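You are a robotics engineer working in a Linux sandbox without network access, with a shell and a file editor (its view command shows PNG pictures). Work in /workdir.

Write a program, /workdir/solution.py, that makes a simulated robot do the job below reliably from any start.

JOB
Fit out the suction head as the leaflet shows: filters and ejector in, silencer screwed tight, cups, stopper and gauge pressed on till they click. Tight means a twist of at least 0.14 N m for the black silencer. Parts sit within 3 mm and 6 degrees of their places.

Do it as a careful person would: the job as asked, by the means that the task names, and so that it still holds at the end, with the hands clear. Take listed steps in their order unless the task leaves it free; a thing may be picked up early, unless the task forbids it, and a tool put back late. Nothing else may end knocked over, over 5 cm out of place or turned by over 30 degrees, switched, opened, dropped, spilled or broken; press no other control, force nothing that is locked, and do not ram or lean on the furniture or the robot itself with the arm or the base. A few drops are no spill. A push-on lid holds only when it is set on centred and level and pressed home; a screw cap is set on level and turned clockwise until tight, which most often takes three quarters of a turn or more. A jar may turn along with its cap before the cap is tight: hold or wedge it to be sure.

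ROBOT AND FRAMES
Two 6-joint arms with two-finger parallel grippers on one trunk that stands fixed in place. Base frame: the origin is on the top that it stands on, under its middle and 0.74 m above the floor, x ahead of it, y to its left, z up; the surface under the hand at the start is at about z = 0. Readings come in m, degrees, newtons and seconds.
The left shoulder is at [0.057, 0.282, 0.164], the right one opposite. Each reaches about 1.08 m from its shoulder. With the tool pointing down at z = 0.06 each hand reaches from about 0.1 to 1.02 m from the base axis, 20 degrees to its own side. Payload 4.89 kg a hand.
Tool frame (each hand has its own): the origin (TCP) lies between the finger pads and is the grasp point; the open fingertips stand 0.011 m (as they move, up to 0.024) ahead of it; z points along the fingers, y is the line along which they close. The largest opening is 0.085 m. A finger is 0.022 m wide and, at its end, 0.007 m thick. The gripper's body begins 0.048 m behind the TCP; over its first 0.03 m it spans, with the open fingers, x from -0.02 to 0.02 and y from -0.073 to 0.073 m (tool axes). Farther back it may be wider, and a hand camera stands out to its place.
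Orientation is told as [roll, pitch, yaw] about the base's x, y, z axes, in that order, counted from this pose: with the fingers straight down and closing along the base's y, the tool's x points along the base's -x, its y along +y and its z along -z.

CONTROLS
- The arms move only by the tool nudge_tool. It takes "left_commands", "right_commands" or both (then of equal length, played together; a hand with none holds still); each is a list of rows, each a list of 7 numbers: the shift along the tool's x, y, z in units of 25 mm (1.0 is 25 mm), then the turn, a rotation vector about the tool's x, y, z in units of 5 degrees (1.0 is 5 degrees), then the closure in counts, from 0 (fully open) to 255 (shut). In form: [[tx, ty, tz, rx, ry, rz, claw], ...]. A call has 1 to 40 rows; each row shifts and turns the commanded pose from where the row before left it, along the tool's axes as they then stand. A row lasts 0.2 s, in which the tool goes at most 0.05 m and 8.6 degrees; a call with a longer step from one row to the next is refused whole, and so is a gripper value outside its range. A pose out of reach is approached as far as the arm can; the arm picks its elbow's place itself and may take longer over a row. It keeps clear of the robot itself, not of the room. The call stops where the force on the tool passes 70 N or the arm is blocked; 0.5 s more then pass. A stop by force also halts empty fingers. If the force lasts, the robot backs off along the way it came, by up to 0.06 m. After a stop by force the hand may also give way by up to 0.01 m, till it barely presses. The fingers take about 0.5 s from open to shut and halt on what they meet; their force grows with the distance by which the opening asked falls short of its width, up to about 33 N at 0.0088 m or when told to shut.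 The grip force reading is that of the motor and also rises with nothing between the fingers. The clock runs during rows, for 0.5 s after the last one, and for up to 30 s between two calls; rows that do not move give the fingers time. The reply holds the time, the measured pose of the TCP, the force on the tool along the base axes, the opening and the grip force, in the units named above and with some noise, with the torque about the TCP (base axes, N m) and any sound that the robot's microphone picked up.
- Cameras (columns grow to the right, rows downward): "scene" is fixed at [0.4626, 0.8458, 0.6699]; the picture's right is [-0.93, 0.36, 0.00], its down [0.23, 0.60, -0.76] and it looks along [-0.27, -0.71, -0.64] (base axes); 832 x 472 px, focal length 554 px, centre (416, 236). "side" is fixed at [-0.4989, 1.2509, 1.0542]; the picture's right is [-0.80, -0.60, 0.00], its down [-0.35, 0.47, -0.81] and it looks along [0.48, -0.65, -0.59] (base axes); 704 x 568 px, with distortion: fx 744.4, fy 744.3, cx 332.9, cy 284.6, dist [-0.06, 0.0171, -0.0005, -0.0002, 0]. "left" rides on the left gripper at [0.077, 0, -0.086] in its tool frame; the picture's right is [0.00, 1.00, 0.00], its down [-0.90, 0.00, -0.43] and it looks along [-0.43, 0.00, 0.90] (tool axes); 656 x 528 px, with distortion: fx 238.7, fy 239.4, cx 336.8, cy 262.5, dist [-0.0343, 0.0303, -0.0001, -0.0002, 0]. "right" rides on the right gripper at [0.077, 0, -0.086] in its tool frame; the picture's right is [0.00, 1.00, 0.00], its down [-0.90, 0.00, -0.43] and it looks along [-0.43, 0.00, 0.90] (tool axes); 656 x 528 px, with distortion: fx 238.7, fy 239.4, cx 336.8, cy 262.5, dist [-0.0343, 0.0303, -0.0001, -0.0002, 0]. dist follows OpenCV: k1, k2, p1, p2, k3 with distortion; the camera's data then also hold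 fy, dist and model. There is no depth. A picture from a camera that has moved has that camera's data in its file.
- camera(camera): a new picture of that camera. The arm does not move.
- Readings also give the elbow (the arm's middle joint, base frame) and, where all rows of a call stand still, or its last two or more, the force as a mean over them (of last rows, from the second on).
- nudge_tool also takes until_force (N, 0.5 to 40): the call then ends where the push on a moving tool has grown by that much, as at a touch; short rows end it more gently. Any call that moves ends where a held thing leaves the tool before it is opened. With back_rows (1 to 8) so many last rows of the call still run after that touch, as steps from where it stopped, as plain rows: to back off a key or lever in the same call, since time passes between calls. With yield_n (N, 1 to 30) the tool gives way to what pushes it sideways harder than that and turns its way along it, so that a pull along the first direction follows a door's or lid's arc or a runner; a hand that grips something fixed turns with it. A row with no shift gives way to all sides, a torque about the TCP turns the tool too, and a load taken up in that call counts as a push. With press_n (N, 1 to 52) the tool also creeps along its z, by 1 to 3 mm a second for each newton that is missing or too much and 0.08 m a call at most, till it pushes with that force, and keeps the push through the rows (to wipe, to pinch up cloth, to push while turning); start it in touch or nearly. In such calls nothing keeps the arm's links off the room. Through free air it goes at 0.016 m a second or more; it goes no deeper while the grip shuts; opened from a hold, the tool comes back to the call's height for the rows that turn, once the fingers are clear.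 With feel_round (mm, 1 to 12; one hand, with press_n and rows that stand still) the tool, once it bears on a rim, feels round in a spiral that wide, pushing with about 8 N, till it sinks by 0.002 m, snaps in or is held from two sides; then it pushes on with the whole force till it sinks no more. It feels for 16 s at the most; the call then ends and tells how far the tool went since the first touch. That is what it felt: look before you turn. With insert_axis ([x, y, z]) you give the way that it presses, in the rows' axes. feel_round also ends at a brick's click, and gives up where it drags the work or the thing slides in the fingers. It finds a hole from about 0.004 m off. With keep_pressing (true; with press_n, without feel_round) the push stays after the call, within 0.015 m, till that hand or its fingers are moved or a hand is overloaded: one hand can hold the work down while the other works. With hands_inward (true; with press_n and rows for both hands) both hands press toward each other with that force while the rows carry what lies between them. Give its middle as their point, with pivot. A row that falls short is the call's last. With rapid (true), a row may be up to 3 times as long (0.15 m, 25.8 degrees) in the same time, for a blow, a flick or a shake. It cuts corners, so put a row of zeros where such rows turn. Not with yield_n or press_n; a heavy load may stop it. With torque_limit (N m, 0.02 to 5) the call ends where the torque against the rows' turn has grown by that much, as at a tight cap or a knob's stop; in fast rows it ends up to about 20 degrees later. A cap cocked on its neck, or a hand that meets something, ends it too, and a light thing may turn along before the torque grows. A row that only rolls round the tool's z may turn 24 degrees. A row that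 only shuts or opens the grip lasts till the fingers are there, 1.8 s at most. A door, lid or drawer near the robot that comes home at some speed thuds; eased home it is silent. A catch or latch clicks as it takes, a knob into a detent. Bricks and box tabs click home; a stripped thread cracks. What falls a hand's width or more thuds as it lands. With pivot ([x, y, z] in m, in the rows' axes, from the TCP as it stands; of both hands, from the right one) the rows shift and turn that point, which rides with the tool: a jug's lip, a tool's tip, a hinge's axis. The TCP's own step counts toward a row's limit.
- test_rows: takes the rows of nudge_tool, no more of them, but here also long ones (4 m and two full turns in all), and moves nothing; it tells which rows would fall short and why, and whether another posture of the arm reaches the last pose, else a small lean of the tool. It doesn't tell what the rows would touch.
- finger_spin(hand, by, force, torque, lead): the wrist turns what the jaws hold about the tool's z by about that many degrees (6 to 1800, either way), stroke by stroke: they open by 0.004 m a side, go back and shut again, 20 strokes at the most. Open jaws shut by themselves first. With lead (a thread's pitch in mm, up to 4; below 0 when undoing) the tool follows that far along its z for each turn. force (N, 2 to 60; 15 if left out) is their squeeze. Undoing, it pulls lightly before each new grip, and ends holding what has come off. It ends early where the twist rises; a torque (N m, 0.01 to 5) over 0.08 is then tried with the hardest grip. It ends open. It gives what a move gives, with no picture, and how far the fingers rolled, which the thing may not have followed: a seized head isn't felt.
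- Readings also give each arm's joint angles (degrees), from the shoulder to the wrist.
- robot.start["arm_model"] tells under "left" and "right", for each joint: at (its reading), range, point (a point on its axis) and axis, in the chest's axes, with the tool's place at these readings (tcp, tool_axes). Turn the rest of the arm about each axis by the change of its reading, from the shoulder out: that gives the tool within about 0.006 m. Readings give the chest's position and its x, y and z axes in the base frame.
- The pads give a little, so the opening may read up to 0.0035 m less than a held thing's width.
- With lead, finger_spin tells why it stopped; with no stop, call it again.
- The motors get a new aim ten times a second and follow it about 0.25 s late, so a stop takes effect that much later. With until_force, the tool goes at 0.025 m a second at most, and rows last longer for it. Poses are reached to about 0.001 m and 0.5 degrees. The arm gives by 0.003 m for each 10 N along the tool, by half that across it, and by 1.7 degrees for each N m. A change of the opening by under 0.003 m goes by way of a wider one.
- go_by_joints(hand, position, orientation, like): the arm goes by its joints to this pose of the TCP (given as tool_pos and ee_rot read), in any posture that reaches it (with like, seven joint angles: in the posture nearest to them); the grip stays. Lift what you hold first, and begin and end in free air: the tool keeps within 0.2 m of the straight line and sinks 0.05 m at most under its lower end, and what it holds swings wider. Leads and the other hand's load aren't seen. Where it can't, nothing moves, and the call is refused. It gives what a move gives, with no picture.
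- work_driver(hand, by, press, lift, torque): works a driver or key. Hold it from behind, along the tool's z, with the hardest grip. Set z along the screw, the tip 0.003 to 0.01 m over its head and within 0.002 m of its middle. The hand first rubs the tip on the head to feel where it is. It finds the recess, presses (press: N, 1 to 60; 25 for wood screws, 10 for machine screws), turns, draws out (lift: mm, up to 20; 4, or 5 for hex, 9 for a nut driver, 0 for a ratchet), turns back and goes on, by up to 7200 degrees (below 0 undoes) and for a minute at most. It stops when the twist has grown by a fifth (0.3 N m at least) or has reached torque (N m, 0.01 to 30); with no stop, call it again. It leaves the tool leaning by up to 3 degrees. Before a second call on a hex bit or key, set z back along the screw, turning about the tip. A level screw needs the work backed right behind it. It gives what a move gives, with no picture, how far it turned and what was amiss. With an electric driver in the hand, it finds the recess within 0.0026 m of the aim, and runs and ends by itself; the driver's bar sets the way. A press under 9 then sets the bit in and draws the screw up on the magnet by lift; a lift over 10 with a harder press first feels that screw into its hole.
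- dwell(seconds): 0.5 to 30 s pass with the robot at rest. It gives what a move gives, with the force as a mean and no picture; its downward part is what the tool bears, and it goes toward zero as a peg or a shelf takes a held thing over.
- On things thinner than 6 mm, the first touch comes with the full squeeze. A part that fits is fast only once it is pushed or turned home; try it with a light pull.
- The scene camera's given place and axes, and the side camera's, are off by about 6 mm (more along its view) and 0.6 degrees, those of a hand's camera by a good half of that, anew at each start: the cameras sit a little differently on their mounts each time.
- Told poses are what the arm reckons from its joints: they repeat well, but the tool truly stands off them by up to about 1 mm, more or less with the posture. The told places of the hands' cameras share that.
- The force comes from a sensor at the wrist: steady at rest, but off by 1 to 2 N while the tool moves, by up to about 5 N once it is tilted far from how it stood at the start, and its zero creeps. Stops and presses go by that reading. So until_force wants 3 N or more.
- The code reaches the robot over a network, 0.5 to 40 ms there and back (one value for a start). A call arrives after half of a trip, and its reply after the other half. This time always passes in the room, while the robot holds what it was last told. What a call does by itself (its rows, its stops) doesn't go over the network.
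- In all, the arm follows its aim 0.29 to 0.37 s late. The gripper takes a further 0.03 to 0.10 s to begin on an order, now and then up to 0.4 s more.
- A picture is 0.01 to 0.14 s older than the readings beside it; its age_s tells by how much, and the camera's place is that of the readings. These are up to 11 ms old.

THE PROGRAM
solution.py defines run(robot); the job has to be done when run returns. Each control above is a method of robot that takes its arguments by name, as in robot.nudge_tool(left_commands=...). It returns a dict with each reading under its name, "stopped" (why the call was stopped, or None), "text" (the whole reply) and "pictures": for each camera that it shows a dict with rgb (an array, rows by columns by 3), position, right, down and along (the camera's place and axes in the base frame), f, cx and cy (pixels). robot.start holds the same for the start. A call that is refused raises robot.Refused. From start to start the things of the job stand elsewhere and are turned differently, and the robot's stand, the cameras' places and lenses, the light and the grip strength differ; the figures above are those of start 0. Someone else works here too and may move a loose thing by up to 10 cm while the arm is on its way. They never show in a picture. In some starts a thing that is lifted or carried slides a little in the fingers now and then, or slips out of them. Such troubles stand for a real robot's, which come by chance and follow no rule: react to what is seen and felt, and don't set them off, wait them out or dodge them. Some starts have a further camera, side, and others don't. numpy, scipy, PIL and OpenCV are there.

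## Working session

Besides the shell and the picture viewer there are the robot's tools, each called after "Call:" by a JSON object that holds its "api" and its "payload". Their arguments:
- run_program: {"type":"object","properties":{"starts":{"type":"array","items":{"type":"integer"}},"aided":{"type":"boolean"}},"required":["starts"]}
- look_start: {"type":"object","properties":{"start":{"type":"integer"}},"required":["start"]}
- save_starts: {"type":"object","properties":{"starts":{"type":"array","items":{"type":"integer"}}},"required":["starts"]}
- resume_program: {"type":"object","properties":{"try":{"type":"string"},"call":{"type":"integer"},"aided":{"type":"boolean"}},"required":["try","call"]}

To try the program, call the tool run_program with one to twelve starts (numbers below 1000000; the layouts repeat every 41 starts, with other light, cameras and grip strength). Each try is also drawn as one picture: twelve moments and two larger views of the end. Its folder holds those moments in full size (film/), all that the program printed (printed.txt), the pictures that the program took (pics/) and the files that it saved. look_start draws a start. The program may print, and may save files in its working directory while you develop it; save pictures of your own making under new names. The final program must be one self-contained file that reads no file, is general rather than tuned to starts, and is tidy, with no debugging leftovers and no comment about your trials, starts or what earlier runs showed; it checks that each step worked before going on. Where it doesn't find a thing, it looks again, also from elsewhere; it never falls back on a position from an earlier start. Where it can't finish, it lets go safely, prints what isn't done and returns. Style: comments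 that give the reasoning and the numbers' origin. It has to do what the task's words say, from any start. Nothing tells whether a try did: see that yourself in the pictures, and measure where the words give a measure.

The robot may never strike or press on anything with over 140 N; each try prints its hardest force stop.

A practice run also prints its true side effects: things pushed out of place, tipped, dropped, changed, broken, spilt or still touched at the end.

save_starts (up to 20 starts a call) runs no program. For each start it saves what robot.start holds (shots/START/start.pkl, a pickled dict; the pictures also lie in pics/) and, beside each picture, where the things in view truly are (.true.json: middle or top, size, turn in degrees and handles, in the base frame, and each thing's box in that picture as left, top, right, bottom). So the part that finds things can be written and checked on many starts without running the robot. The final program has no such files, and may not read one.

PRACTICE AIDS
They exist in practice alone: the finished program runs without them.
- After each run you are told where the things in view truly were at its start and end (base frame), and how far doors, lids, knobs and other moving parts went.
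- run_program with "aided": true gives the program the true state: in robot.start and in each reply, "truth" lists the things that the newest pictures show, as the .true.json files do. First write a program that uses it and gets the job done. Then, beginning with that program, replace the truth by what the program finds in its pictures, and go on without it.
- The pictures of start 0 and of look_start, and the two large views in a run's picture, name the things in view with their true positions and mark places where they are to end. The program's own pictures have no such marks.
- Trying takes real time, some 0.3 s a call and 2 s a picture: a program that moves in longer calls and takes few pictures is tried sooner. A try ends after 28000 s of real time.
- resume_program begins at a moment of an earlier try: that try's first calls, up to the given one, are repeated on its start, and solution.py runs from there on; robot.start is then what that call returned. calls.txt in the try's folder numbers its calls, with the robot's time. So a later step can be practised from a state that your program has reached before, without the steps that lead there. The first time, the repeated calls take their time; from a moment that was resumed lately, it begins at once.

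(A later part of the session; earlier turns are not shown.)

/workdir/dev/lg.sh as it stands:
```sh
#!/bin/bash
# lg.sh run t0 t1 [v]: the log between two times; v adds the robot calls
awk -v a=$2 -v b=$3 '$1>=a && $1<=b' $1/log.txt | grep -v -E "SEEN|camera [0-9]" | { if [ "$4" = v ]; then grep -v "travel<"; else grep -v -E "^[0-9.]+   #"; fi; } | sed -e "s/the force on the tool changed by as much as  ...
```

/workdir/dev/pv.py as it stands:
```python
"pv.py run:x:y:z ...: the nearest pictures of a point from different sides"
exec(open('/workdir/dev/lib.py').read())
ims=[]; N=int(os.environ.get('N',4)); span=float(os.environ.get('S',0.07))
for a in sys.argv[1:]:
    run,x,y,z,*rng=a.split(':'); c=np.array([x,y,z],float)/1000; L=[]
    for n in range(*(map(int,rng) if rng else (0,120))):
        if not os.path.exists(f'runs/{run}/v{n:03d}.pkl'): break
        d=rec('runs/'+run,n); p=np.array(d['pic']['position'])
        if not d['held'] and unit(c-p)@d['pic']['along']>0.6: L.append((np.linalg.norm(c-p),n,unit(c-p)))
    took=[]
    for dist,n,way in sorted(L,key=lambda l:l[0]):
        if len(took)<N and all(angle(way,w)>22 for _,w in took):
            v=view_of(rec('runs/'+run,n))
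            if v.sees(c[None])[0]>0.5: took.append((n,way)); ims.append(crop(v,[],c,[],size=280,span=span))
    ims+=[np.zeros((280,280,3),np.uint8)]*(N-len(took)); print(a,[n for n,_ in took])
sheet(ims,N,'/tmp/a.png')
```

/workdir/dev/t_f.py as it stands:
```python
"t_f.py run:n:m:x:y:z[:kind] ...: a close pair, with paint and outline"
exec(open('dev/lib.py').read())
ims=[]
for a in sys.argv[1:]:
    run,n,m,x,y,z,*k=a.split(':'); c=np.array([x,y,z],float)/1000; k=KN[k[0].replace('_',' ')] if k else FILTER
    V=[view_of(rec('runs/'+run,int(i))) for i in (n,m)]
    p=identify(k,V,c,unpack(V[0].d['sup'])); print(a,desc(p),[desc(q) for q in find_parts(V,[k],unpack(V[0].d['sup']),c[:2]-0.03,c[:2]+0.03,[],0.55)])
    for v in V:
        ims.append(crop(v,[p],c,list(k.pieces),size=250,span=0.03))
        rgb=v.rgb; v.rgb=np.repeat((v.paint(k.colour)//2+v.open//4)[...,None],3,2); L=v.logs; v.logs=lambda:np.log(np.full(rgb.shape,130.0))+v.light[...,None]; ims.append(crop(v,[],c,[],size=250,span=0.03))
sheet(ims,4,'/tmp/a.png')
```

Call:
{"api": "run_program", "payload": {"starts": [7,11,14,18,29,13,16], "aided": true}}

```text
start 7: the program ran to its end; ended at 1119 s after 647 calls; force stops 0; side effects: none; picture: runs/017_start7/film.png
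truly, at the start (base frame, m): white filter middle [0.374, -0.104, 0.012], turned 14.0 degrees; white filter middle [0.421, -0.426, 0.012], turned 167.0 degrees; white filter middle [0.413, -0.324, 0.012], turned 38.0 degrees; white filter middle [0.376, -0.045, 0.012], turned 127.0 degrees; white filter middle [0.251, -0.459, 0.006], turned -8.0 degrees; white filter middle [0.223, -0.267, 0.018], turned -52.0 degrees; green ejector cartridge middle [0.398, -0.193, 0.018], turned 151.0 degrees; large suction cup middle [0.168, 0.157, 0.017], turned -143.0 degrees; small suction cup middle [0.466, 0.327, 0.017], turned 109.0 degrees; large suction cup middle [0.234, 0.206, 0.017], turned 156.0 degrees; large suction cup middle [0.211, 0.299, 0.017], turned 158.0 degrees; small suction cup middle [0.43, 0.064, 0.017], turned 21.0 degrees; large suction cup middle [0.312, 0.37, 0.017], turned -11.0 degrees; black silencer middle [0.217, -0.333, 0.025], turned -158.0 degrees; red stopper middle [0.309, -0.444, 0.013], turned -79.0 degrees; vacuum gauge middle [0.516, -0.35, 0.017], turned 42.0 degrees
truly, at the end (base frame, m): white filter middle [0.313, -0.054, 0.051], turned 28.0 degrees; white filter middle [0.257, 0.005, 0.051], turned -117.0 degrees; white filter middle [0.257, 0.064, 0.051], turned 98.0 degrees; white filter middle [0.313, 0.063, 0.051], turned 143.0 degrees; white filter middle [0.313, 0.004, 0.051], turned -84.0 degrees; white filter middle [0.257, -0.054, 0.051], turned 83.0 degrees; green ejector cartridge middle [0.311, -0.112, 0.054], turned 165.0 degrees; large suction cup middle [0.257, -0.054, 0.058], turned -158.0 degrees; small suction cup middle [0.313, 0.005, 0.058], turned 64.0 degrees; large suction cup middle [0.313, -0.054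, 0.058], turned 110.0 degrees; large suction cup middle [0.257, 0.064, 0.058], turned -9.0 degrees; small suction cup middle [0.257, 0.005, 0.058], turned 22.0 degrees; large suction cup middle [0.313, 0.064, 0.058], turned -131.0 degrees; black silencer middle [0.311, -0.112, 0.06], turned 174.0 degrees; red stopper middle [0.257, -0.112, 0.051], turned 71.0 degrees; vacuum gauge middle [0.285, -0.168, 0.055], turned 87.0 degrees
842 Setback: the fingers did not close on the silencer.
1119 Done: all parts are fitted.

start 11: the program ran to its end; ended at 1921 s after 1313 calls; force stops 0; side effects: none; picture: runs/017_start11/film.png
truly, at the start (base frame, m): white filter middle [0.217, -0.361, 0.012], turned -99.0 degrees; white filter middle [0.346, -0.007, 0.012], turned -41.0 degrees; white filter middle [0.38, -0.169, 0.006], turned 10.0 degrees; white filter middle [0.281, -0.25, 0.018], turned 142.0 degrees; white filter middle [0.41, -0.034, 0.012], turned 180.0 degrees; white filter middle [0.473, 0.007, 0.012], turned 116.0 degrees; green ejector cartridge middle [0.177, -0.365, 0.018], turned -28.0 degrees; large suction cup middle [0.104, 0.105, 0.017], turned 66.0 degrees; small suction cup middle [0.43, 0.132, 0.017], turned -178.0 degrees; large suction cup middle [0.324, 0.26, 0.023], turned 177.0 degrees; large suction cup middle [0.22, 0.014, 0.017], turned -46.0 degrees; small suction cup middle [0.465, 0.252, 0.017], turned -83.0 degrees; large suction cup middle [0.386, 0.07, 0.017], turned -88.0 degrees; black silencer middle [0.569, -0.241, 0.019], turned 1.0 degrees; red stopper middle [0.465, -0.069, 0.013], turned -41.0 degrees; vacuum gauge middle [0.41, -0.163, 0.017], turned -70.0 degrees
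truly, at the end (base frame, m): white filter middle [0.313, -0.004, 0.051], turned -70.0 degrees; white filter middle [0.257, 0.114, 0.051], turned 20.0 degrees; white filter middle [0.394, -0.169, 0.006], turned 136.0 degrees; white filter middle [0.257, -0.004, 0.051], turned -142.0 degrees; white filter middle [0.313, 0.055, 0.051], turned -163.0 degrees; white filter middle [0.257, 0.055, 0.051], turned 144.0 degrees; green ejector cartridge middle [0.177, -0.365, 0.018], turned -28.0 degrees; large suction cup middle [0.104, 0.105, 0.017], turned 66.0 degrees; small suction cup middle [0.43, 0.132, 0.017], turned -178.0 degrees; large suction cup middle [0.324, 0.26, 0.023], turned 177.0 degrees; large suction cup middle [0.22, 0.014, 0.017], turned -46.0 degrees; small suction cup middle [0.465, 0.252, 0.017], turned -83.0 degrees; large suction cup middle [0.386, 0.07, 0.017], turned -88.0 degrees; black silencer middle [0.569, -0.241, 0.019], turned 1.0 degrees; red stopper middle [0.465, -0.069, 0.013], turned -41.0 degrees; vacuum gauge middle [0.41, -0.163, 0.017], turned -70.0 degrees
1917 Giving up: dev time limit.
1921 Not done: 1 x filter, 2 x small cup, 4 x large cup, 1 x ejector, 1 x silencer, 1 x stopper, 1 x gauge.

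start 14: the program ran to its end; ended at 1253 s after 759 calls; force stops 0; side effects: none; picture: runs/017_start14/film.png
truly, at the start (base frame, m): white filter middle [0.557, 0.014, 0.012], turned 56.0 degrees; white filter middle [0.356, -0.06, 0.018], turned 8.0 degrees; white filter middle [0.439, 0.102, 0.012], turned -29.0 degrees; white filter middle [0.283, 0.0, 0.012], turned 144.0 degrees; white filter middle [0.343, 0.099, 0.012], turned 153.0 degrees; white filter middle [0.47, 0.198, 0.012], turned 175.0 degrees; green ejector cartridge middle [0.417, -0.197, 0.005], turned 81.0 degrees; large suction cup middle [0.163, 0.527, 0.017], turned 121.0 degrees; small suction cup middle [0.219, 0.444, 0.017], turned 62.0 degrees; large suction cup middle [0.307, 0.411, 0.023], turned 70.0 degrees; large suction cup middle [0.456, 0.468, 0.017], turned 107.0 degrees; small suction cup middle [0.355, 0.297, 0.017], turned -105.0 degrees; large suction cup middle [0.421, 0.26, 0.017], turned -159.0 degrees; black silencer middle [0.409, 0.041, 0.019], turned 70.0 degrees; red stopper middle [0.418, -0.318, 0.013], turned 60.0 degrees; vacuum gauge middle [0.357, 0.164, 0.017], turned 79.0 degrees
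truly, at the end (base frame, m): white filter middle [0.313, 0.205, 0.051], turned 137.0 degrees; white filter middle [0.313, 0.146, 0.051], turned -7.0 degrees; white filter middle [0.257, 0.205, 0.051], turned 0.0 degrees; white filter middle [0.313, 0.264, 0.051], turned -129.0 degrees; white filter middle [0.257, 0.146, 0.051], turned 123.0 degrees; white filter middle [0.257, 0.264, 0.051], turned -108.0 degrees; green ejector cartridge middle [0.417, -0.197, 0.005], turned 81.0 degrees; large suction cup middle [0.163, 0.527, 0.017], turned 121.0 degrees; small suction cup middle [0.172, 0.414, 0.012], turned 113.0 degrees; large suction cup middle [0.307, 0.411, 0.023], turned 70.0 degrees; large suction cup middle [0.456, 0.468, 0.017], turned 107.0 degrees; small suction cup middle [0.257, 0.205, 0.058], turned -105.0 degrees; large suction cup middle [0.421, 0.26, 0.017], turned -159.0 degrees; black silencer middle [0.409, 0.041, 0.019], turned 70.0 degrees; red stopper middle [0.418, -0.318, 0.013], turned 60.0 degrees; vacuum gauge middle [0.357, 0.164, 0.017], turned 79.0 degrees
271 Setback: the filter does not sit in its place.
493 Setback: the left arm was stopped on its way.
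510 Setback: there is no way to get at that small cup.
522 Setback: there is no way to get at that small cup.
535 Setback: there is no way to get at that small cup.
556 Setback: there is no way to get at that small cup.
734 Setback: there is no way to get at that small cup.
750 Setback: there is no way to get at that small cup.
765 Setback: there is no way to get at that small cup.
780 Setback: there is no way to get at that small cup.
807 Setback: there is no way to get at that small cup.
823 Setback: there is no way to get at that small cup.
1002 Setback: there is no way to get at that small cup.
1016 Setback: there is no way to get at that small cup.
1059 Setback: there is no way to get at that small cup.
1075 Setback: there is no way to get at that small cup.
1227 Setback: there is no way to get at that small cup.
1242 Setback: there is no way to get at that small cup.
1242 Giving up: no further small cup is to be found.
1253 Not done: 1 x small cup, 4 x large cup, 1 x ejector, 1 x silencer, 1 x stopper, 1 x gauge.

start 18: the program ran to its end; ended at 868 s after 538 calls; force stops 0; side effects: none; picture: runs/017_start18/film.png
truly, at the start (base frame, m): white filter middle [0.464, -0.195, 0.012], turned 103.0 degrees; white filter middle [0.225, 0.026, 0.012], turned -47.0 degrees; white filter middle [0.49, -0.272, 0.012], turned -41.0 degrees; white filter middle [0.256, -0.149, 0.012], turned 78.0 degrees; white filter middle [0.144, -0.244, 0.012], turned 22.0 degrees; white filter middle [0.324, -0.259, 0.018], turned 72.0 degrees; green ejector cartridge middle [0.389, -0.45, 0.018], turned 93.0 degrees; large suction cup middle [0.353, 0.058, 0.017], turned -60.0 degrees; small suction cup middle [0.227, 0.391, 0.017], turned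 -136.0 degrees; large suction cup middle [0.429, 0.072, 0.017], turned -102.0 degrees; large suction cup middle [0.453, -0.015, 0.017], turned 176.0 degrees; small suction cup middle [0.417, -0.071, 0.017], turned 145.0 degrees; large suction cup middle [0.354, -0.035, 0.017], turned 173.0 degrees; black silencer middle [0.45, -0.267, 0.022], turned -115.0 degrees; red stopper middle [0.241, -0.325, 0.013], turned -98.0 degrees; vacuum gauge middle [0.374, -0.157, 0.017], turned -84.0 degrees
truly, at the end (base frame, m): white filter middle [0.257, 0.055, 0.051], turned 120.0 degrees; white filter middle [0.257, -0.003, 0.051], turned -3.0 degrees; white filter middle [0.313, 0.054, 0.051], turned 5.0 degrees; white filter middle [0.313, 0.114, 0.051], turned 50.0 degrees; white filter middle [0.257, 0.114, 0.051], turned 22.0 degrees; white filter middle [0.313, -0.004, 0.051], turned 119.0 degrees; green ejector cartridge middle [0.311, -0.062, 0.054], turned 154.0 degrees; large suction cup middle [0.257, -0.004, 0.058], turned -105.0 degrees; small suction cup middle [0.313, 0.055, 0.058], turned 58.0 degrees; large suction cup middle [0.313, 0.114, 0.058], turned -63.0 degrees; large suction cup middle [0.257, 0.114, 0.058], turned 178.0 degrees; small suction cup middle [0.257, 0.055, 0.058], turned 178.0 degrees; large suction cup middle [0.313, -0.004, 0.058], turned 99.0 degrees; black silencer middle [0.311, -0.062, 0.06], turned -74.0 degrees; red stopper middle [0.257, -0.062, 0.051], turned -83.0 degrees; vacuum gauge middle [0.285, -0.118, 0.055], turned -69.0 degrees
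868 Done: all parts are fitted.

start 29: the program ran to its end; ended at 1223 s after 720 calls; force stops 0; side effects: none; picture: runs/017_start29/film.png
truly, at the start (base frame, m): white filter middle [0.229, -0.37, 0.012], turned -122.0 degrees; white filter middle [0.374, 0.102, 0.012], turned 129.0 degrees; white filter middle [0.341, 0.0, 0.012], turned -20.0 degrees; white filter middle [0.438, -0.068, 0.012], turned 16.0 degrees; white filter middle [0.393, 0.069, 0.012], turned -33.0 degrees; white filter middle [0.3, -0.336, 0.018], turned 32.0 degrees; green ejector cartridge middle [0.416, -0.358, 0.005], turned 1.0 degrees; large suction cup middle [0.453, -0.015, 0.017], turned 163.0 degrees; small suction cup middle [0.216, 0.317, 0.017], turned -4.0 degrees; large suction cup middle [0.385, 0.313, 0.023], turned 113.0 degrees; large suction cup middle [0.187, 0.464, 0.017], turned -26.0 degrees; small suction cup middle [0.319, 0.274, 0.023], turned -78.0 degrees; large suction cup middle [0.311, 0.414, 0.017], turned 87.0 degrees; black silencer middle [0.262, -0.139, 0.022], turned 95.0 degrees; red stopper middle [0.375, -0.018, 0.013], turned -65.0 degrees; vacuum gauge middle [0.567, -0.254, 0.017], turned 130.0 degrees
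truly, at the end (base frame, m): white filter middle [0.257, 0.164, 0.051], turned 124.0 degrees; white filter middle [0.313, 0.105, 0.051], turned 129.0 degrees; white filter middle [0.313, 0.046, 0.051], turned 24.0 degrees; white filter middle [0.314, 0.164, 0.051], turned 46.0 degrees; white filter middle [0.257, 0.046, 0.051], turned -63.0 degrees; white filter middle [0.257, 0.105, 0.051], turned 153.0 degrees; green ejector cartridge middle [0.312, -0.012, 0.054], turned 15.0 degrees; large suction cup middle [0.257, 0.046, 0.058], turned 148.0 degrees; small suction cup middle [0.313, 0.105, 0.058], turned -154.0 degrees; large suction cup middle [0.313, 0.046, 0.058], turned 68.0 degrees; large suction cup middle [0.313, 0.164, 0.058], turned -176.0 degrees; small suction cup middle [0.257, 0.105, 0.058], turned -123.0 degrees; large suction cup middle [0.257, 0.164, 0.058], turned -49.0 degrees; black silencer middle [0.311, -0.012, 0.06], turned 157.0 degrees; red stopper middle [0.257, -0.012, 0.051], turned -50.0 degrees; vacuum gauge middle [0.285, -0.068, 0.055], turned 175.0 degrees
516 Setback: the fingers could not get down to the part.
752 Setback: the right arm was stopped on its way.
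782 Setback: the right arm was stopped on its way.
1224 Done: all parts are fitted.

start 13: the program ran to its end; ended at 793 s after 478 calls; force stops 0; side effects: none; picture: runs/017_start13/film.png
truly, at the start (base frame, m): white filter middle [0.308, -0.004, 0.012], turned 133.0 degrees; white filter middle [0.146, -0.062, 0.012], turned -30.0 degrees; white filter middle [0.17, -0.306, 0.012], turned -4.0 degrees; white filter middle [0.399, -0.111, 0.018], turned 143.0 degrees; white filter middle [0.385, 0.205, 0.012], turned 80.0 degrees; white filter middle [0.446, 0.084, 0.012], turned 117.0 degrees; green ejector cartridge middle [0.457, 0.152, 0.018], turned 175.0 degrees; large suction cup middle [0.42, 0.333, 0.017], turned 135.0 degrees; small suction cup middle [0.249, 0.37, 0.023], turned 137.0 degrees; large suction cup middle [0.269, 0.576, 0.017], turned 141.0 degrees; large suction cup middle [0.347, 0.616, 0.017], turned 0.0 degrees; small suction cup middle [0.514, 0.53, 0.017], turned -14.0 degrees; large suction cup middle [0.358, 0.159, 0.017], turned 12.0 degrees; black silencer middle [0.478, -0.083, 0.019], turned 180.0 degrees; red stopper middle [0.432, 0.025, 0.013], turned 96.0 degrees; vacuum gauge middle [0.159, -0.175, 0.017], turned -56.0 degrees
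truly, at the end (base frame, m): white filter middle [0.257, 0.146, 0.051], turned -15.0 degrees; white filter middle [0.257, 0.263, 0.051], turned -80.0 degrees; white filter middle [0.258, 0.204, 0.051], turned 173.0 degrees; white filter middle [0.313, 0.146, 0.051], turned 65.0 degrees; white filter middle [0.314, 0.205, 0.051], turned 73.0 degrees; green ejector cartridge middle [0.311, 0.087, 0.054], turned 160.0 degrees; large suction cup middle [0.313, 0.146, 0.058], turned 90.0 degrees; small suction cup middle [0.257, 0.205, 0.058], turned -148.0 degrees; large suction cup middle [0.257, 0.264, 0.058], turned 127.0 degrees; large suction cup middle [0.313, 0.264, 0.058], turned -59.0 degrees; small suction cup middle [0.313, 0.205, 0.058], turned -59.0 degrees; large suction cup middle [0.257, 0.146, 0.058], turned -14.0 degrees; black silencer middle [0.311, 0.088, 0.06], turned -165.0 degrees; red stopper middle [0.257, 0.088, 0.051], turned 82.0 degrees; vacuum gauge middle [0.285, 0.032, 0.055], turned -161.0 degrees; cup board middle [0.291, 0.433, 0.007], turned -76.0 degrees
793 Done: all parts are fitted.

start 16: the program ran to its end; ended at 764 s after 472 calls; force stops 0; side effects: none; picture: runs/017_start16/film.png
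truly, at the start (base frame, m): white filter middle [0.538, -0.318, 0.012], turned 177.0 degrees; white filter middle [0.419, -0.135, 0.012], turned 27.0 degrees; white filter middle [0.149, -0.286, 0.012], turned 74.0 degrees; white filter middle [0.376, 0.016, 0.012], turned 41.0 degrees; white filter middle [0.422, -0.037, 0.012], turned -134.0 degrees; white filter middle [0.355, -0.036, 0.012], turned 86.0 degrees; green ejector cartridge middle [0.387, -0.326, 0.024], turned 17.0 degrees; large suction cup middle [0.397, 0.066, 0.016], turned -173.0 degrees; small suction cup middle [0.396, 0.407, 0.017], turned 110.0 degrees; large suction cup middle [0.508, 0.219, 0.017], turned 162.0 degrees; large suction cup middle [0.413, 0.295, 0.016], turned 176.0 degrees; small suction cup middle [0.255, 0.329, 0.017], turned 90.0 degrees; large suction cup middle [0.376, 0.347, 0.017], turned -141.0 degrees; black silencer middle [0.344, -0.489, 0.019], turned -56.0 degrees; red stopper middle [0.379, -0.121, 0.013], turned -148.0 degrees; vacuum gauge middle [0.375, -0.392, 0.023], turned -87.0 degrees
truly, at the end (base frame, m): white filter middle [0.257, 0.004, 0.051], turned 163.0 degrees; white filter middle [0.257, 0.064, 0.051], turned 72.0 degrees; white filter middle [0.313, 0.064, 0.051], turned 74.0 degrees; white filter middle [0.313, -0.054, 0.051], turned 41.0 degrees; white filter middle [0.313, 0.005, 0.051], turned -118.0 degrees; white filter middle [0.257, -0.054, 0.051], turned 130.0 degrees; green ejector cartridge middle [0.311, -0.112, 0.054], turned 47.0 degrees; large suction cup middle [0.257, -0.054, 0.058], turned 174.0 degrees; small suction cup middle [0.313, 0.005, 0.058], turned 51.0 degrees; large suction cup middle [0.257, 0.064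, 0.058], turned 132.0 degrees; large suction cup middle [0.313, -0.054, 0.058], turned -139.0 degrees; small suction cup middle [0.257, 0.005, 0.058], turned -61.0 degrees; large suction cup middle [0.313, 0.064, 0.058], turned 174.0 degrees; black silencer middle [0.311, -0.112, 0.06], turned 20.0 degrees; red stopper middle [0.257, -0.112, 0.051], turned -148.0 degrees; vacuum gauge middle [0.285, -0.168, 0.055], turned -71.0 degrees
764 Done: all parts are fitted.
```

```bash
cd /workdir; W=230 dev/lg.sh runs/017_start14 455 512 v; awk '$1>485 && $1<500' runs/017_start14/log.txt | grep travel | cut -c1-300
```

```text
456.4   #306 feel<descend<grip l n12 {'until_force': 5} (356.2,296.5,39.0) [-0.3, 0.0, -0.1] F [0.4, -0.2, 0.5] gap41.2   
457.5   #307 set_fingers<grip<do_steps l n1  (355.9,296.6,39.8) [-0.3, 0.0, -0.1] F [0.1, -0.2, 0.4] gap26.4   
459.5   #308 slide<do_steps l n7  (354.9,296.3,139.0) [-0.3, 0.0, -0.1] F [0.0, -0.2, 0.1] gap26.4   
461.4 HOLD small cup kept f0.76 was err(0.2,-0.0,-0.2) trueT0 T0 seen err(0.0,-0.6,-0.7) T0 gap26.4
462.9   #312 slide<insert l n4  (257.7,204.2,109.8) [-0.1, -0.2, -0.1] F [0.1, 0.1, 0.5] gap26.4   
465.8   #313 feel<insert<do_steps l n18 {'until_force': 4} (258.1,204.3,91.1) [0.0, -0.2, -0.1] F [0.4, 0.4, 1.1] gap26.4 row12 TOUCH
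469.9   #314 insert<do_steps l n5 {'press_n': 12, 'feel_round': 4} (258.0,204.9,80.9) [0.6, 0.0, 0.0] F [0.1, -0.1, 1.3] gap26.4 row5 it sank and bears again, or is held from two sides; the commanded pose is now th {'the left tool
470.9   #315 set_fingers<let_go<fasten<insert l n1  (258.0,204.9,80.8) [0.6, 0.0, 0.0] F [0.0, 0.0, 0.6] gap33.9   
472.6   #316 slide<let_go<fasten<insert l n5  (257.7,204.3,139.5) [0.6, 0.0, 0.0] F [0.1, -0.1, -0.2] gap33.9   
472.6 SITS True 5 1 small cup (257.1,204.7,57.0) T0 h-142 f0.93 vs seat (0.2,-0.1,-0.8) seat err(-0.1,-0.2,-0.2) trueT0
472.6 CAND small cup (218.2,444.2,16.8) T0 h0 f0.73
479.7 INSP small cup (218.3,444.3,16.8) T0 h0 f0.52 err(-0.7,0.3,-0.2) trueT0
479.7 PLAN left fit cost1.9 lean-30 hold(3.3,0.0,21.8) play14 tilt30 goal 6
487.2   #326 feel<descend<grip l n11 {'until_force': 5} (225.7,439.7,37.1) [0.2, -29.8, 149.9] F [0.2, -0.8, 0.5] gap40.9   
488.2   #327 set_fingers<grip<do_steps l n1  (225.8,439.8,37.3) [0.1, -29.8, 149.9] F [0.5, -0.2, 0.9] gap26.4   
490.4   #328 slide<do_steps l n8  (224.7,440.1,137.5) [0.2, -29.8, 149.9] F [0.2, -1.0, 0.1] gap26.4   
492.7 PRINT Setback: the left arm was stopped on its way.
493.7   #331 set_fingers<recover<do_steps l n1  (291.2,380.9,123.6) [1.2, -23.5, 99.7] F [1.1, 0.1, 0.5] gap8.1   
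499.3 CAND small cup (171.9,414.1,12.3) T86 h-160 f0.62
509.7 INSP small cup (171.4,414.6,12.3) T86 h-160 f0.56 err(-0.6,0.6,0.3) trueT86
509.7 PLAN none
509.7 PRINT Setback: there is no way to get at that small cup.
509.7 CAND small cup (171.4,414.6,12.3) T86 h-160 f0.56
492.7   #330 travel<go<bring<persist l n20  (291.1,380.9,123.6) [1.2, -23.5, 99.7] F [0.7, -0.1, 0.0] gap0.0 stopped in row 9 (left hand): the held thing left the tool; the commanded pose is now the measured one  
497.4   #333 travel<go<pictures<look_at l n15  (367.6,380.7,199.6) [0.1, 0.0, -0.2] F [-0.1, -0.2, -0.1] gap85.3   
499.3   #336 travel<go<pictures<look_at l n6  (314.8,253.5,160.7) [-0.1, 0.2, 0.4] F [0.7, -0.1, 0.5] gap85.3   
```

```bash
cd /workdir && W=130 dev/lg.sh runs/017_start11 90 900 | grep -v HOLD | head -70
```

```text
99.5 CAL left (284.5,-3.2,0.0) -0.01 (-0.8,2.8,-5.5) [0.03 0.04 0.08]
99.5 CAL right (284.6,-2.9,0.0) -0.21 (-0.4,-1.5,2.4) [-0.27 -0.39  0.37]
99.5 CAND filter (379.8,-168.6,6.6) T80 h100 f0.91
134.7 INSP filter (380.3,-168.3,6.0) T80 h100 f0.72 err(0.3,0.7,0.0) trueT80
134.7 PLAN right SHOVE c5.6 tip(358.3,-168.3,3.2) by(19.0,0.0,0.0) tilt0
160.7 CAND filter (280.2,-249.9,18.3) T0 h0 f0.65
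174.4 INSP filter (280.7,-249.0,18.3) T0 h0 f0.68 err(-0.3,1.0,0.3) trueT0
174.4 PLAN right fit cost3.5 lean0 hold(-7.0,0.0,28.0) play14 tilt0 goal 3
203.2 SITS True 3 2 filter (257.1,-2.2,51.7) T1 h-150 f0.68 vs seat (0.5,0.6,0.5) seat err(-0.4,1.2,0.3) trueT0
203.2 CAND filter (215.9,-360.2,12.2) T0 h0 f0.68
210.5 INSP filter (216.7,-360.2,12.2) T0 h0 f0.59 err(-0.3,0.8,0.3) trueT0
210.5 PLAN right fit cost5.5 lean30 hold(0.8,0.0,27.1) play14 tilt30 goal 4
240.6 SITS True 4 2 filter (312.4,-2.3,51.9) T1 h52 f0.68 vs seat (-0.2,0.6,0.6) seat err(-0.4,1.0,0.3) trueT0
240.6 CAND filter (472.4,7.8,12.2) T0 h0 f0.37
244.8 INSP filter (472.3,8.1,12.2) T0 h0 f0.50 err(-0.7,1.1,0.3) trueT0
244.8 PLAN right fit cost2.4 lean0 hold(0.0,0.0,28.0) play14 tilt0 goal 5
270.8 SITS True 5 2 filter (256.4,56.7,51.3) T1 h113 f0.70 vs seat (-0.4,0.4,0.0) seat err(-0.2,1.2,0.3) trueT0
270.8 CAND filter (410.0,-32.7,12.2) T0 h0 f0.45
275.4 INSP filter (410.0,-32.9,12.2) T0 h0 f0.62 err(-0.0,1.1,0.3) trueT0
275.4 PLAN right fit cost2.4 lean0 hold(0.0,0.0,28.0) play14 tilt0 goal 6
307.1 SITS True 6 2 filter (313.4,55.7,51.2) T1 h107 f0.65 vs seat (0.5,-0.3,-0.0) seat err(-0.2,1.0,0.3) trueT0
307.1 CAND filter (345.5,-5.4,12.2) T0 h0 f0.40
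312.1 INSP filter (345.8,-5.5,12.2) T0 h0 f0.43 err(-0.2,1.5,0.3) trueT0
312.1 PLAN right fit cost2.8 lean0 hold(4.0,0.0,28.0) play14 tilt0 goal 7
362.9 SITS True 7 2 filter (257.1,114.5,51.3) T1 h114 f0.67 vs seat (0.1,-0.7,0.1) seat err(0.1,1.1,0.3) trueT0
407.5 CAND filter (258.6,-12.1,50.2) T77 h3 f0.10
507.3 CAND filter (76.2,-650.0,6.1) T90 h-9 f0.09
512.5 CAND filter (57.9,-649.9,6.1) T90 h-8 f0.09
516.5 CAND filter (11.2,-651.5,6.1) T90 h-12 f0.04
520.1 CAND filter (370.2,-179.6,10.0) T65 h-173 f0.09
530.1 CAND filter (309.7,-69.3,41.3) T136 h136 f0.10
543.6 CAND filter (229.8,-63.0,11.8) T80 h-84 f0.09
551.5 CAND filter (246.0,38.9,40.9) T80 h78 f0.07
564.9 CAND filter (233.8,117.3,19.5) T125 h102 f0.08
576.2 CAND filter (231.9,139.5,11.9) T80 h-89 f0.05
589.4 CAND filter (235.2,71.0,18.1) T0 h0 f0.10
595.9 CAND filter (254.8,-58.2,52.4) T83 h-53 f0.04
606.8 CAND filter (245.8,-43.5,40.8) T80 h-65 f0.03
615.2 CAND filter (256.1,11.8,47.4) T96 h147 f0.02
622.7 CAND filter (99.1,3.2,5.8) T80 h3 f0.02
629.1 CAND filter (234.9,1.9,8.7) T26 h-137 f0.05
635.3 CAND filter (264.3,-0.2,60.8) T17 h-139 f0.04
644.5 CAND filter (364.6,-168.2,39.4) T35 h-26 f0.05
655.0 CAND filter (366.4,-236.6,18.6) T179 h-139 f0.00
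669.4 CAND filter (367.5,-196.8,29.1) T8 h56 f0.02
682.7 CAND filter (335.6,-26.6,38.1) T14 h42 f0.03
700.5 CAND filter (275.8,407.3,3.6) T87 h-108 f0.03
718.7 CAND filter (268.2,323.0,18.5) T177 h148 f0.00
722.9 CAND filter (480.0,636.3,9.3) T133 h55 f0.04
729.8 CAND filter (506.1,640.9,12.2) T180 h0 f0.01
734.2 CAND filter (698.6,644.5,15.5) T132 h-46 f0.00
741.1 CAND filter (473.5,621.7,12.2) T0 h0 f0.02
746.1 CAND filter (286.5,599.3,5.8) T80 h114 f0.00
751.7 CAND filter (149.1,450.9,12.2) T180 h14 f0.00
759.9 CAND filter (148.0,367.1,10.7) T46 h60 f0.00
766.0 CAND filter (20.0,249.2,5.8) T80 h120 f0.00
770.7 CAND filter (20.0,229.1,12.2) T0 h0 f0.00
774.5 CAND filter (66.0,175.1,12.2) T0 h0 f0.00
780.1 CAND filter (86.0,269.1,12.2) T0 h0 f0.00
784.6 CAND filter (72.0,279.1,12.2) T0 h0 f0.00
788.8 CAND filter (26.0,317.1,12.2) T0 h0 f0.00
795.9 CAND filter (20.0,339.4,11.1) T42 h-122 f0.00
801.9 CAND filter (20.0,497.1,12.2) T0 h0 f0.00
810.9 CAND filter (204.5,639.8,26.3) T23 h104 f0.01
815.7 CAND filter (239.5,643.8,12.2) T0 h0 f0.00
820.5 CAND filter (248.3,453.1,12.2) T0 h0 f0.00
825.0 CAND filter (517.2,622.3,12.2) T0 h0 f0.00
829.7 CAND filter (383.6,-58.1,10.9) T44 h-26 f0.00
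838.8 CAND filter (366.2,-220.4,18.3) T0 h0 f0.00
854.9 CAND filter (386.2,-238.2,17.5) T44 h2 f0.00
```

```bash
cd /workdir && export OMP_NUM_THREADS=1 && N=4 S=0.06 python3 dev/pv.py 017_start11:385:-168:8:0:30 017_start11:394:-168:8:30:200 017_start14:171:414:12:75:100; grep SEEN runs/017_start11/log.txt | head -22 | cut -d' ' -f3- | tr '\n' ';'
```

```text
017_start11:385:-168:8:0:30 [28, 29, 20, 14]
017_start11:394:-168:8:30:200 [174, 96, 48, 33]
017_start14:171:414:12:75:100 [87, 80, 92, 81]
silencer (568.2,-240.5,19.0) T0 h0 f0.97;small cup (430.9,133.1,16.8) T0 h0 f0.94;large cup (386.4,70.3,16.8) T0 h0 f0.94;large cup (102.6,106.6,16.8) T0 h0 f0.92;filter (379.8,-168.6,6.6) T80 h100 f0.91;ejector (177.0,-364.1,18.0) T0 h0 f0.88;large cup (323.5,260.2,22.8) T0 h0 f0.87;small cup (464.9,251.8,16.8) T0 h0 f0.77;stopper (465.1,-68.4,13.0) T0 h0 f0.72;large cup (219.2,14.2,16.0) T0 h0 f0.71;filter (215.9,-360.2,12.2) T0 h0 f0.68;filter (280.2,-249.9,18.3) T0 h0 f0.65;gauge (409.0,-162.3,16.5) T0 h0 f0.61;filter (410.0,-33.2,12.2) T0 h0 f0.44;filter (345.5,-5.9,12.2) T0 h0 f0.42;silencer (307.7,-263.9,54.0) T0 h0 f0.38;silencer (332.6,225.1,20.3) T90 h172 f0.37;filter (472.4,7.8,12.2) T0 h0 f0.37;ejector (187.0,-340.8,18.0) T0 h0 f0.19;gauge (10.6,-648.4,13.5) T46 h14 f0.18;gauge (309.9,-260.5,17.6) T85 h117 f0.14;gauge (328.9,88.6,51.7) T75 h-0 f0.09;
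```

View /tmp/a.png

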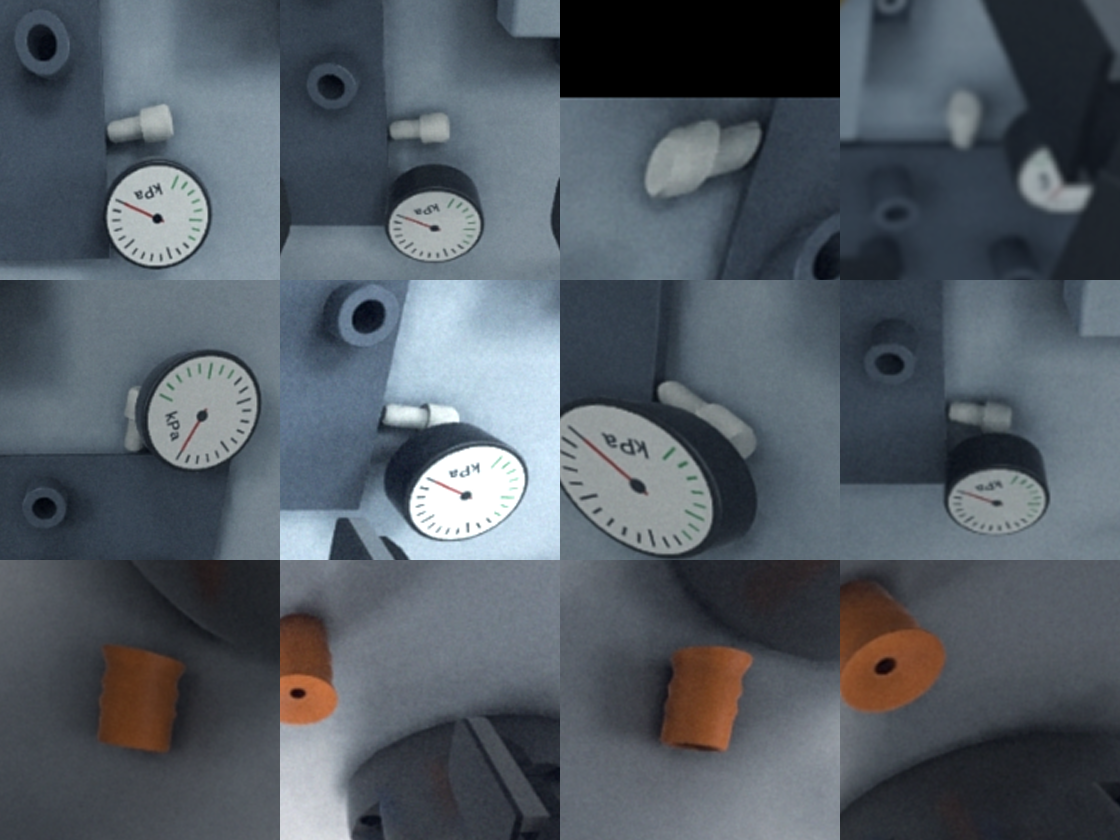

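```bash
cd /workdir && W=150 dev/lg.sh runs/017_start29 490 900 | grep -v "^[0-9.]* SITS" ; grep -E "travel<.*stopped|slide.*stopped" runs/017_*/log.txt | cut -c1-220; W=150 dev/lg.sh runs/017_start7 810 900;  W=150 dev/lg.sh runs/017_start14 240 330
```

```text
491.8 HOLD large cup kept f0.92 was err(-0.1,0.3,0.2) trueT1 T0 seen err(1.1,0.2,-1.2) T0 gap34.3
500.2 CAND large cup (188.4,463.2,16.8) T0 h0 f0.70
508.4 INSP large cup (187.4,463.7,16.8) T0 h0 f0.83 err(0.4,-0.3,-0.2) trueT0
508.4 PLAN left fit cost3.8 lean-45 hold(4.7,0.0,22.0) play14 tilt45 goal 8
515.5 PRINT Setback: the fingers could not get down to the part.
518.5 CAND large cup (187.4,463.7,16.8) T0 h0 f0.83
537.5 INSP large cup (187.7,463.7,16.8) T0 h0 f0.84 err(0.7,-0.3,-0.2) trueT0
537.5 PLAN left fit cost3.8 lean-45 hold(4.7,0.0,22.0) play14 tilt45 goal 8
561.0 HOLD large cup TAKEN f0.95 was err(-1.7,-0.3,4.8) trueT2 T0 seen err(1.3,0.5,0.4) T1 gap34.0
571.3 CAND ejector (415.6,-358.7,5.3) T90 h-90 f0.94
579.9 INSP ejector (416.2,-358.1,5.3) T90 h-90 f0.82 err(0.2,-0.1,0.3) trueT90
579.9 PLAN right turn cost3.2 lean90 hold(-8.5,0.0,21.5) play14 tilt0 goal ejector (400.0,-400.0,5.3) T90 h90 f0.00
599.4 HOLD ejector was err(-0.3,-0.6,-1.8) trueT90 T90 gap10.8
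608.8 CAND ejector (400.0,-400.0,5.3) T90 h90 f1.00
612.5 INSP ejector (398.9,-398.8,5.3) T90 h-90 f0.83 err(0.9,0.2,-0.7) trueT90
612.5 PLAN right turn cost8.5 lean60 hold(-0.4,0.0,25.7) play14 tilt30 goal ejector (400.0,-400.0,18.0) T0 h0 f0.00
634.3 HOLD ejector was err(-0.1,0.3,0.7) trueT179 T0 gap10.8
643.1 CAND ejector (400.0,-400.0,18.0) T0 h0 f1.00
648.9 INSP ejector (400.6,-400.3,18.0) T180 h-180 f0.67 err(0.6,0.7,0.0) trueT180
648.9 PLAN right turn cost4.9 lean-120 hold(0.4,0.0,17.2) play14 tilt60 goal ejector (400.0,-400.0,17.1) T115 h0 f0.00
666.4 HOLD ejector was err(-0.1,-0.6,-0.9) trueT115 T115 gap10.8
676.1 CAND ejector (400.0,-400.0,17.1) T115 h0 f1.00
679.6 INSP ejector (399.0,-398.6,5.3) T90 h0 f0.88 err(1.0,0.4,-0.7) trueT90
679.6 PLAN right turn cost3.2 lean-90 hold(8.5,0.0,21.5) play14 tilt0 goal ejector (400.0,-400.0,5.3) T90 h90 f0.00
693.2 HOLD ejector was err(-0.1,0.5,-0.7) trueT90 T90 gap10.8
702.2 CAND ejector (400.0,-400.0,5.3) T90 h90 f1.00
710.6 INSP ejector (405.6,-401.1,5.3) T90 h90 f0.81 err(0.6,-0.1,-0.7) trueT90
710.6 PLAN right turn cost8.4 lean60 hold(-0.4,0.0,25.7) play14 tilt30 goal ejector (400.0,-400.0,18.0) T0 h0 f0.00
725.1 HOLD ejector was err(1.3,1.5,0.7) trueT1 T0 gap10.8
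734.1 CAND ejector (400.0,-400.0,18.0) T0 h0 f1.00
740.1 INSP ejector (399.2,-401.6,18.0) T0 h0 f0.76 err(0.2,0.4,0.0) trueT0
740.1 PLAN right fit cost0.7 lean0 hold(0.0,0.0,27.0) play14 tilt0 goal 2
751.6 PRINT Setback: the right arm was stopped on its way.
756.2 CAND ejector (426.5,-365.0,5.3) T90 h34 f0.87
767.9 INSP ejector (427.1,-364.9,5.3) T90 h34 f0.82 err(0.1,0.1,-0.7) trueT90
767.9 PLAN right free cost5.4 lean-105 hold(12.2,0.0,20.8) play14 tilt15 goal ejector (427.1,-364.9,5.3) T90 h34 f0.82
782.1 PRINT Setback: the right arm was stopped on its way.
787.1 CAND ejector (296.3,-425.2,5.3) T90 h-142 f0.21
794.3 INSP ejector (296.5,-425.2,5.3) T90 h-143 f0.80 err(0.5,0.8,-0.7) trueT90
794.3 PLAN right turn cost5.8 lean105 hold(-15.2,0.0,19.3) play14 tilt15 goal ejector (360.0,-420.0,5.3) T90 h90 f0.00
807.9 HOLD ejector was err(-0.6,-0.4,-0.2) trueT90 T90 gap10.8
817.0 CAND ejector (360.0,-420.0,5.3) T90 h90 f1.00
820.5 INSP ejector (360.2,-418.5,5.3) T90 h89 f0.80 err(0.2,0.5,0.3) trueT90
820.5 PLAN right turn cost8.5 lean60 hold(-0.4,0.0,25.7) play14 tilt30 goal ejector (360.0,-420.0,18.0) T0 h0 f0.00
835.4 HOLD ejector was err(-0.0,-0.0,0.5) trueT1 T1 gap10.8
844.1 CAND ejector (360.0,-420.0,18.0) T0 h0 f1.00
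850.9 INSP ejector (360.6,-418.6,18.0) T0 h0 f0.81 err(0.6,0.4,0.0) trueT0
850.9 PLAN right fit cost0.7 lean0 hold(0.0,0.0,27.0) play14 tilt0 goal 2
863.1 HOLD ejector was err(0.2,0.5,0.3) trueT1 T0 gap10.8
874.6 CAND silencer (265.2,-136.8,25.1) T34 h-170 f0.47
896.8 CAND silencer (279.4,-140.6,20.1) T92 h-10 f0.39
runs/017_start14/log.txt:492.7   #330 travel<go<bring<persist l n20  (291.1,380.9,123.6) [1.2, -23.5, 99.7] F [0.7, -0.1, 0.0] gap0.0 stopped in row 9 (left hand): the held thing left the tool; the commanded pose is now 
runs/017_start29/log.txt:751.6   #487 travel<go<bring<persist r n13  (416.0,-235.2,153.5) [0.0, 0.1, 12.3] F [0.0, -1.3, -0.7] gap0.0 stopped in row 7 (right hand): the held thing left the tool; the commanded pose is now
runs/017_start29/log.txt:782.1   #507 travel<go<bring<persist r n7  (426.7,-400.0,128.0) [0.4, -14.6, 0.7] F [-1.3, 0.0, -1.1] gap0.0 stopped in row 7 (right hand): the held thing left the tool; the commanded pose is now
818.1 CAND silencer (256.0,-207.9,52.2) T0 h0 f0.10
829.4 INSP silencer (266.2,-208.4,31.8) T58 h-1 f0.33 err(49.2,124.6,6.8) trueT0
829.4 PLAN right free cost5.0 lean-60 hold(2.6,0.0,26.4) play14 tilt13 goal silencer (266.2,-208.4,31.8) T58 h-1 f0.33
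841.5 PRINT Setback: the fingers did not close on the silencer.
847.2 CAND silencer (266.2,-208.4,31.8) T58 h-1 f0.33
851.6 CAND silencer (278.1,-209.0,52.2) T92 h-2 f0.23
865.8 CAND silencer (270.9,-370.5,25.4) T0 h0 f0.10
886.9 CAND silencer (217.0,-333.3,25.0) T0 h0 f0.45
242.2 SITS True 5 2 filter (256.9,204.8,51.4) T2 h39 f0.62 vs seat (0.1,0.0,0.1) seat err(-0.1,-0.2,0.3) trueT0
242.2 CAND filter (556.7,12.8,12.2) T0 h0 f0.33
248.8 INSP filter (556.9,13.3,12.2) T0 h0 f0.57 err(-0.1,-0.7,0.3) trueT0
248.8 PLAN left fit cost2.4 lean0 hold(0.0,0.0,28.0) play14 tilt0 goal 6
261.7 HOLD filter was err(0.7,0.0,-0.1) trueT1 T0 gap12.5
271.4 SITS False 6 2 filter (312.5,204.9,52.1) T1 h-154 f0.64 vs seat (-0.4,0.2,0.8) seat err(-0.1,-0.3,0.3) trueT0
271.4 PRINT Setback: the filter does not sit in its place.
271.4 CAND filter (312.5,204.9,52.1) T1 h-154 f0.64
277.8 INSP filter (312.4,204.8,52.3) T0 h-71 f0.70 err(-0.6,-0.2,1.3) trueT0
290.1 SITS True 6 2 filter (312.7,205.0,52.0) T1 h-147 f0.66 vs seat (-0.2,0.3,0.7) seat err(-0.1,-0.3,0.3) trueT0
290.1 CAND filter (470.0,197.8,12.2) T0 h0 f0.28
294.3 INSP filter (469.7,198.2,12.2) T0 h0 f0.54 err(-0.3,0.2,0.3) trueT0
294.3 PLAN left fit cost2.1 lean0 hold(0.0,0.0,28.0) play14 tilt0 goal 7
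305.6 HOLD filter was err(-0.2,0.1,-0.8) trueT2 T0 gap12.5
316.7 SITS True 7 2 filter (257.2,263.8,51.7) T2 h96 f0.75 vs seat (0.2,0.1,0.4) seat err(-0.1,-0.3,0.3) trueT0
```

```bash
cd /workdir && export OMP_NUM_THREADS=1 && W=330 dev/lg.sh runs/017_start29 509 519 v;  W=330 dev/lg.sh runs/017_start7 830 843 v; grep SEEN runs/017_start7/log.txt | grep -E "silen|gauge" | head -8| cut -d' ' -f3- | tr '\n' ';'; W=150 dev/lg.sh runs/017_start7 760 930 | grep -E "CAND|INSP"; grep -E "camera [0-9]" runs/017_start7/log.txt | awk '($1>820&&$1<830)||($1>886&&$1<905)' | tr '\n' ';';  grep -E "camera [0-9]" runs/017_start29/log.txt | awk '($1>572&&$1<580)||($1>609&&$1<613)||($1>875&&$1<915)' | tr '\n' ';'; W=150 dev/lg.sh runs/017_start29 874 1100 | grep -E "CAND|INSP|PLAN"
```

```text
515.5   #354 feel<descend<grip l n22 {'until_force': 5} (195.7,455.7,83.0) [0.1, -45.2, 134.7] F [-1.0, -0.9, -0.2] gap49.2  {'left hand out of reach, approached as far as the arm can': "row 12 (row 12: the arm would meet the robot's body; short by 0.005 m and 0.0 degrees)"} 
515.5 PRINT Setback: the fingers could not get down to the part.
518.5   #355 feel<recover<do_steps l n12 {'until_force': 20} (195.5,455.3,135.8) [0.1, -45.2, 134.7] F [-0.4, -0.7, -1.0] gap49.2   
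518.5 CAND large cup (187.4,463.7,16.8) T0 h0 f0.83
840.2   #534 feel<descend<grip r n12 {'until_force': 5} (268.4,-214.5,57.0) [12.6, -2.5, 6.3] F [-0.5, -0.1, 0.3] gap42.3   
841.5   #535 set_fingers<grip<do_steps r n1  (268.4,-214.5,57.0) [12.6, -2.5, 6.3] F [-0.8, -0.3, -0.2] gap0.0   
841.5 PRINT Setback: the fingers did not close on the silencer.
842.5   #536 set_fingers<recover<do_steps r n1  (268.4,-214.5,57.0) [12.6, -2.5, 6.3] F [-0.9, 0.0, 0.4] gap8.1   
gauge (515.6,-350.4,16.5) T0 h0 f0.65;silencer (228.2,-324.3,21.9) T90 h-29 f0.44;silencer (256.0,-207.9,52.2) T0 h0 f0.43;silencer (270.9,-370.5,25.4) T0 h0 f0.34;silencer (241.7,-276.0,28.2) T47 h68 f0.29;gauge (663.6,585.4,13.5) T46 h118 f0.01;gauge (54.0,-690.1,19.9) T90 h113 f0.01;gauge (83.9,-691.4,13.6) T20 h-25 f0.01;765.5 CAND silencer (217.2,-333.2,25.0) T0 h0 f0.40
785.9 CAND silencer (282.6,-253.5,52.3) T139 h169 f0.10
799.9 CAND silencer (241.7,-276.0,28.2) T47 h68 f0.10
818.1 CAND silencer (256.0,-207.9,52.2) T0 h0 f0.10
829.4 INSP silencer (266.2,-208.4,31.8) T58 h-1 f0.33 err(49.2,124.6,6.8) trueT0
847.2 CAND silencer (266.2,-208.4,31.8) T58 h-1 f0.33
851.6 CAND silencer (278.1,-209.0,52.2) T92 h-2 f0.23
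865.8 CAND silencer (270.9,-370.5,25.4) T0 h0 f0.10
886.9 CAND silencer (217.0,-333.3,25.0) T0 h0 f0.45
904.7 INSP silencer (217.1,-334.3,24.9) T11 h-59 f0.31 err(0.1,-1.3,-0.1) trueT0
929.9 CAND silencer (420.0,-340.0,19.0) T0 h0 f1.00
827.6   #528 camera 119;829.4   #531 camera 120;886.9   #555 camera 126;903.1   #558 camera 127;904.7   #561 camera 128;578.1   #382 camera 84;579.9   #385 camera 85;610.8   #401 camera 87;612.5   #404 camera 88;879.0   #579 camera 118;880.6   #582 camera 119;894.8   #585 camera 120;896.8   #588 camera 121;904.2   #591 camera 122;905.8   #594 camera 123;914.0   #597 camera 124;874.6 CAND silencer (265.2,-136.8,25.1) T34 h-170 f0.47
896.8 CAND silencer (279.4,-140.6,20.1) T92 h-10 f0.39
905.8 CAND silencer (342.2,-52.9,9.0) T82 h89 f0.26
915.7 CAND silencer (316.8,-314.6,13.5) T92 h99 f0.25
927.8 CAND silencer (334.4,-174.3,60.1) T112 h-180 f0.11
939.0 CAND silencer (310.9,-172.3,29.5) T42 h94 f0.10
951.8 CAND silencer (312.2,-245.0,24.9) T0 h0 f0.10
969.7 CAND silencer (279.7,-140.9,25.8) T45 h-176 f0.37
996.2 CAND silencer (347.3,-38.1,14.0) T90 h-95 f0.22
1010.8 CAND silencer (315.4,-153.4,25.5) T0 h0 f0.16
1020.7 CAND silencer (263.9,-138.3,18.4) T18 h175 f0.49
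1036.4 INSP silencer (262.0,-137.9,22.9) T14 h173 f0.38 err(-0.0,1.1,0.9) trueT15
1036.4 PLAN right fit cost0.6 lean0 hold(0.0,0.0,23.9) play14 tilt14 goal 2
```

```bash
cd /workdir && export OMP_NUM_THREADS=1 && grep -E "camera [0-9]" runs/017_start7/log.txt | awk '($1>766&&$1<787)' | tr '\n' ';'; python3 dev/t_f.py 017_start7:119:120:266:-208:32:silencer 017_start7:127:128:217:-333:25:silencer 017_start7:111:112:217:-333:25:silencer 017_start29:118:119:262:-139:22:silencer  017_start29:122:123:262:-139:22:silencer
```

```text
777.1   #504 camera 111;778.6   #507 camera 112;784.0   #510 camera 113;785.9   #513 camera 114;017_start7:119:120:266:-208:32:silencer silencer (266.1,-208.3,31.2) T56 h-1 f0.32 ['silencer (266.3,-208.7,34.5) T66 h0 f0.29', 'silencer (295.3,-206.7,14.5) T92 h178 f0.24']
017_start7:127:128:217:-333:25:silencer silencer (217.1,-334.3,25.0) T11 h-59 f0.31 ['silencer (217.1,-334.2,24.6) T11 h-60 f0.30']
017_start7:111:112:217:-333:25:silencer silencer (218.3,-334.6,26.3) T0 h0 f0.27 ['silencer (218.3,-334.6,26.7) T0 h0 f0.26']
017_start29:118:119:262:-139:22:silencer silencer (263.1,-138.1,23.7) T21 h174 f0.28 ['silencer (279.8,-142.1,20.3) T90 h163 f0.24']
017_start29:122:123:262:-139:22:silencer silencer (262.0,-138.0,23.4) T14 h173 f0.17 ['silencer (281.3,-142.8,20.3) T90 h163 f0.15', 'silencer (240.7,-95.6,50.8) T119 h12 f0.07', 'silencer (265.1,-161.2,18.5) T88 h-91 f0.03']
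```

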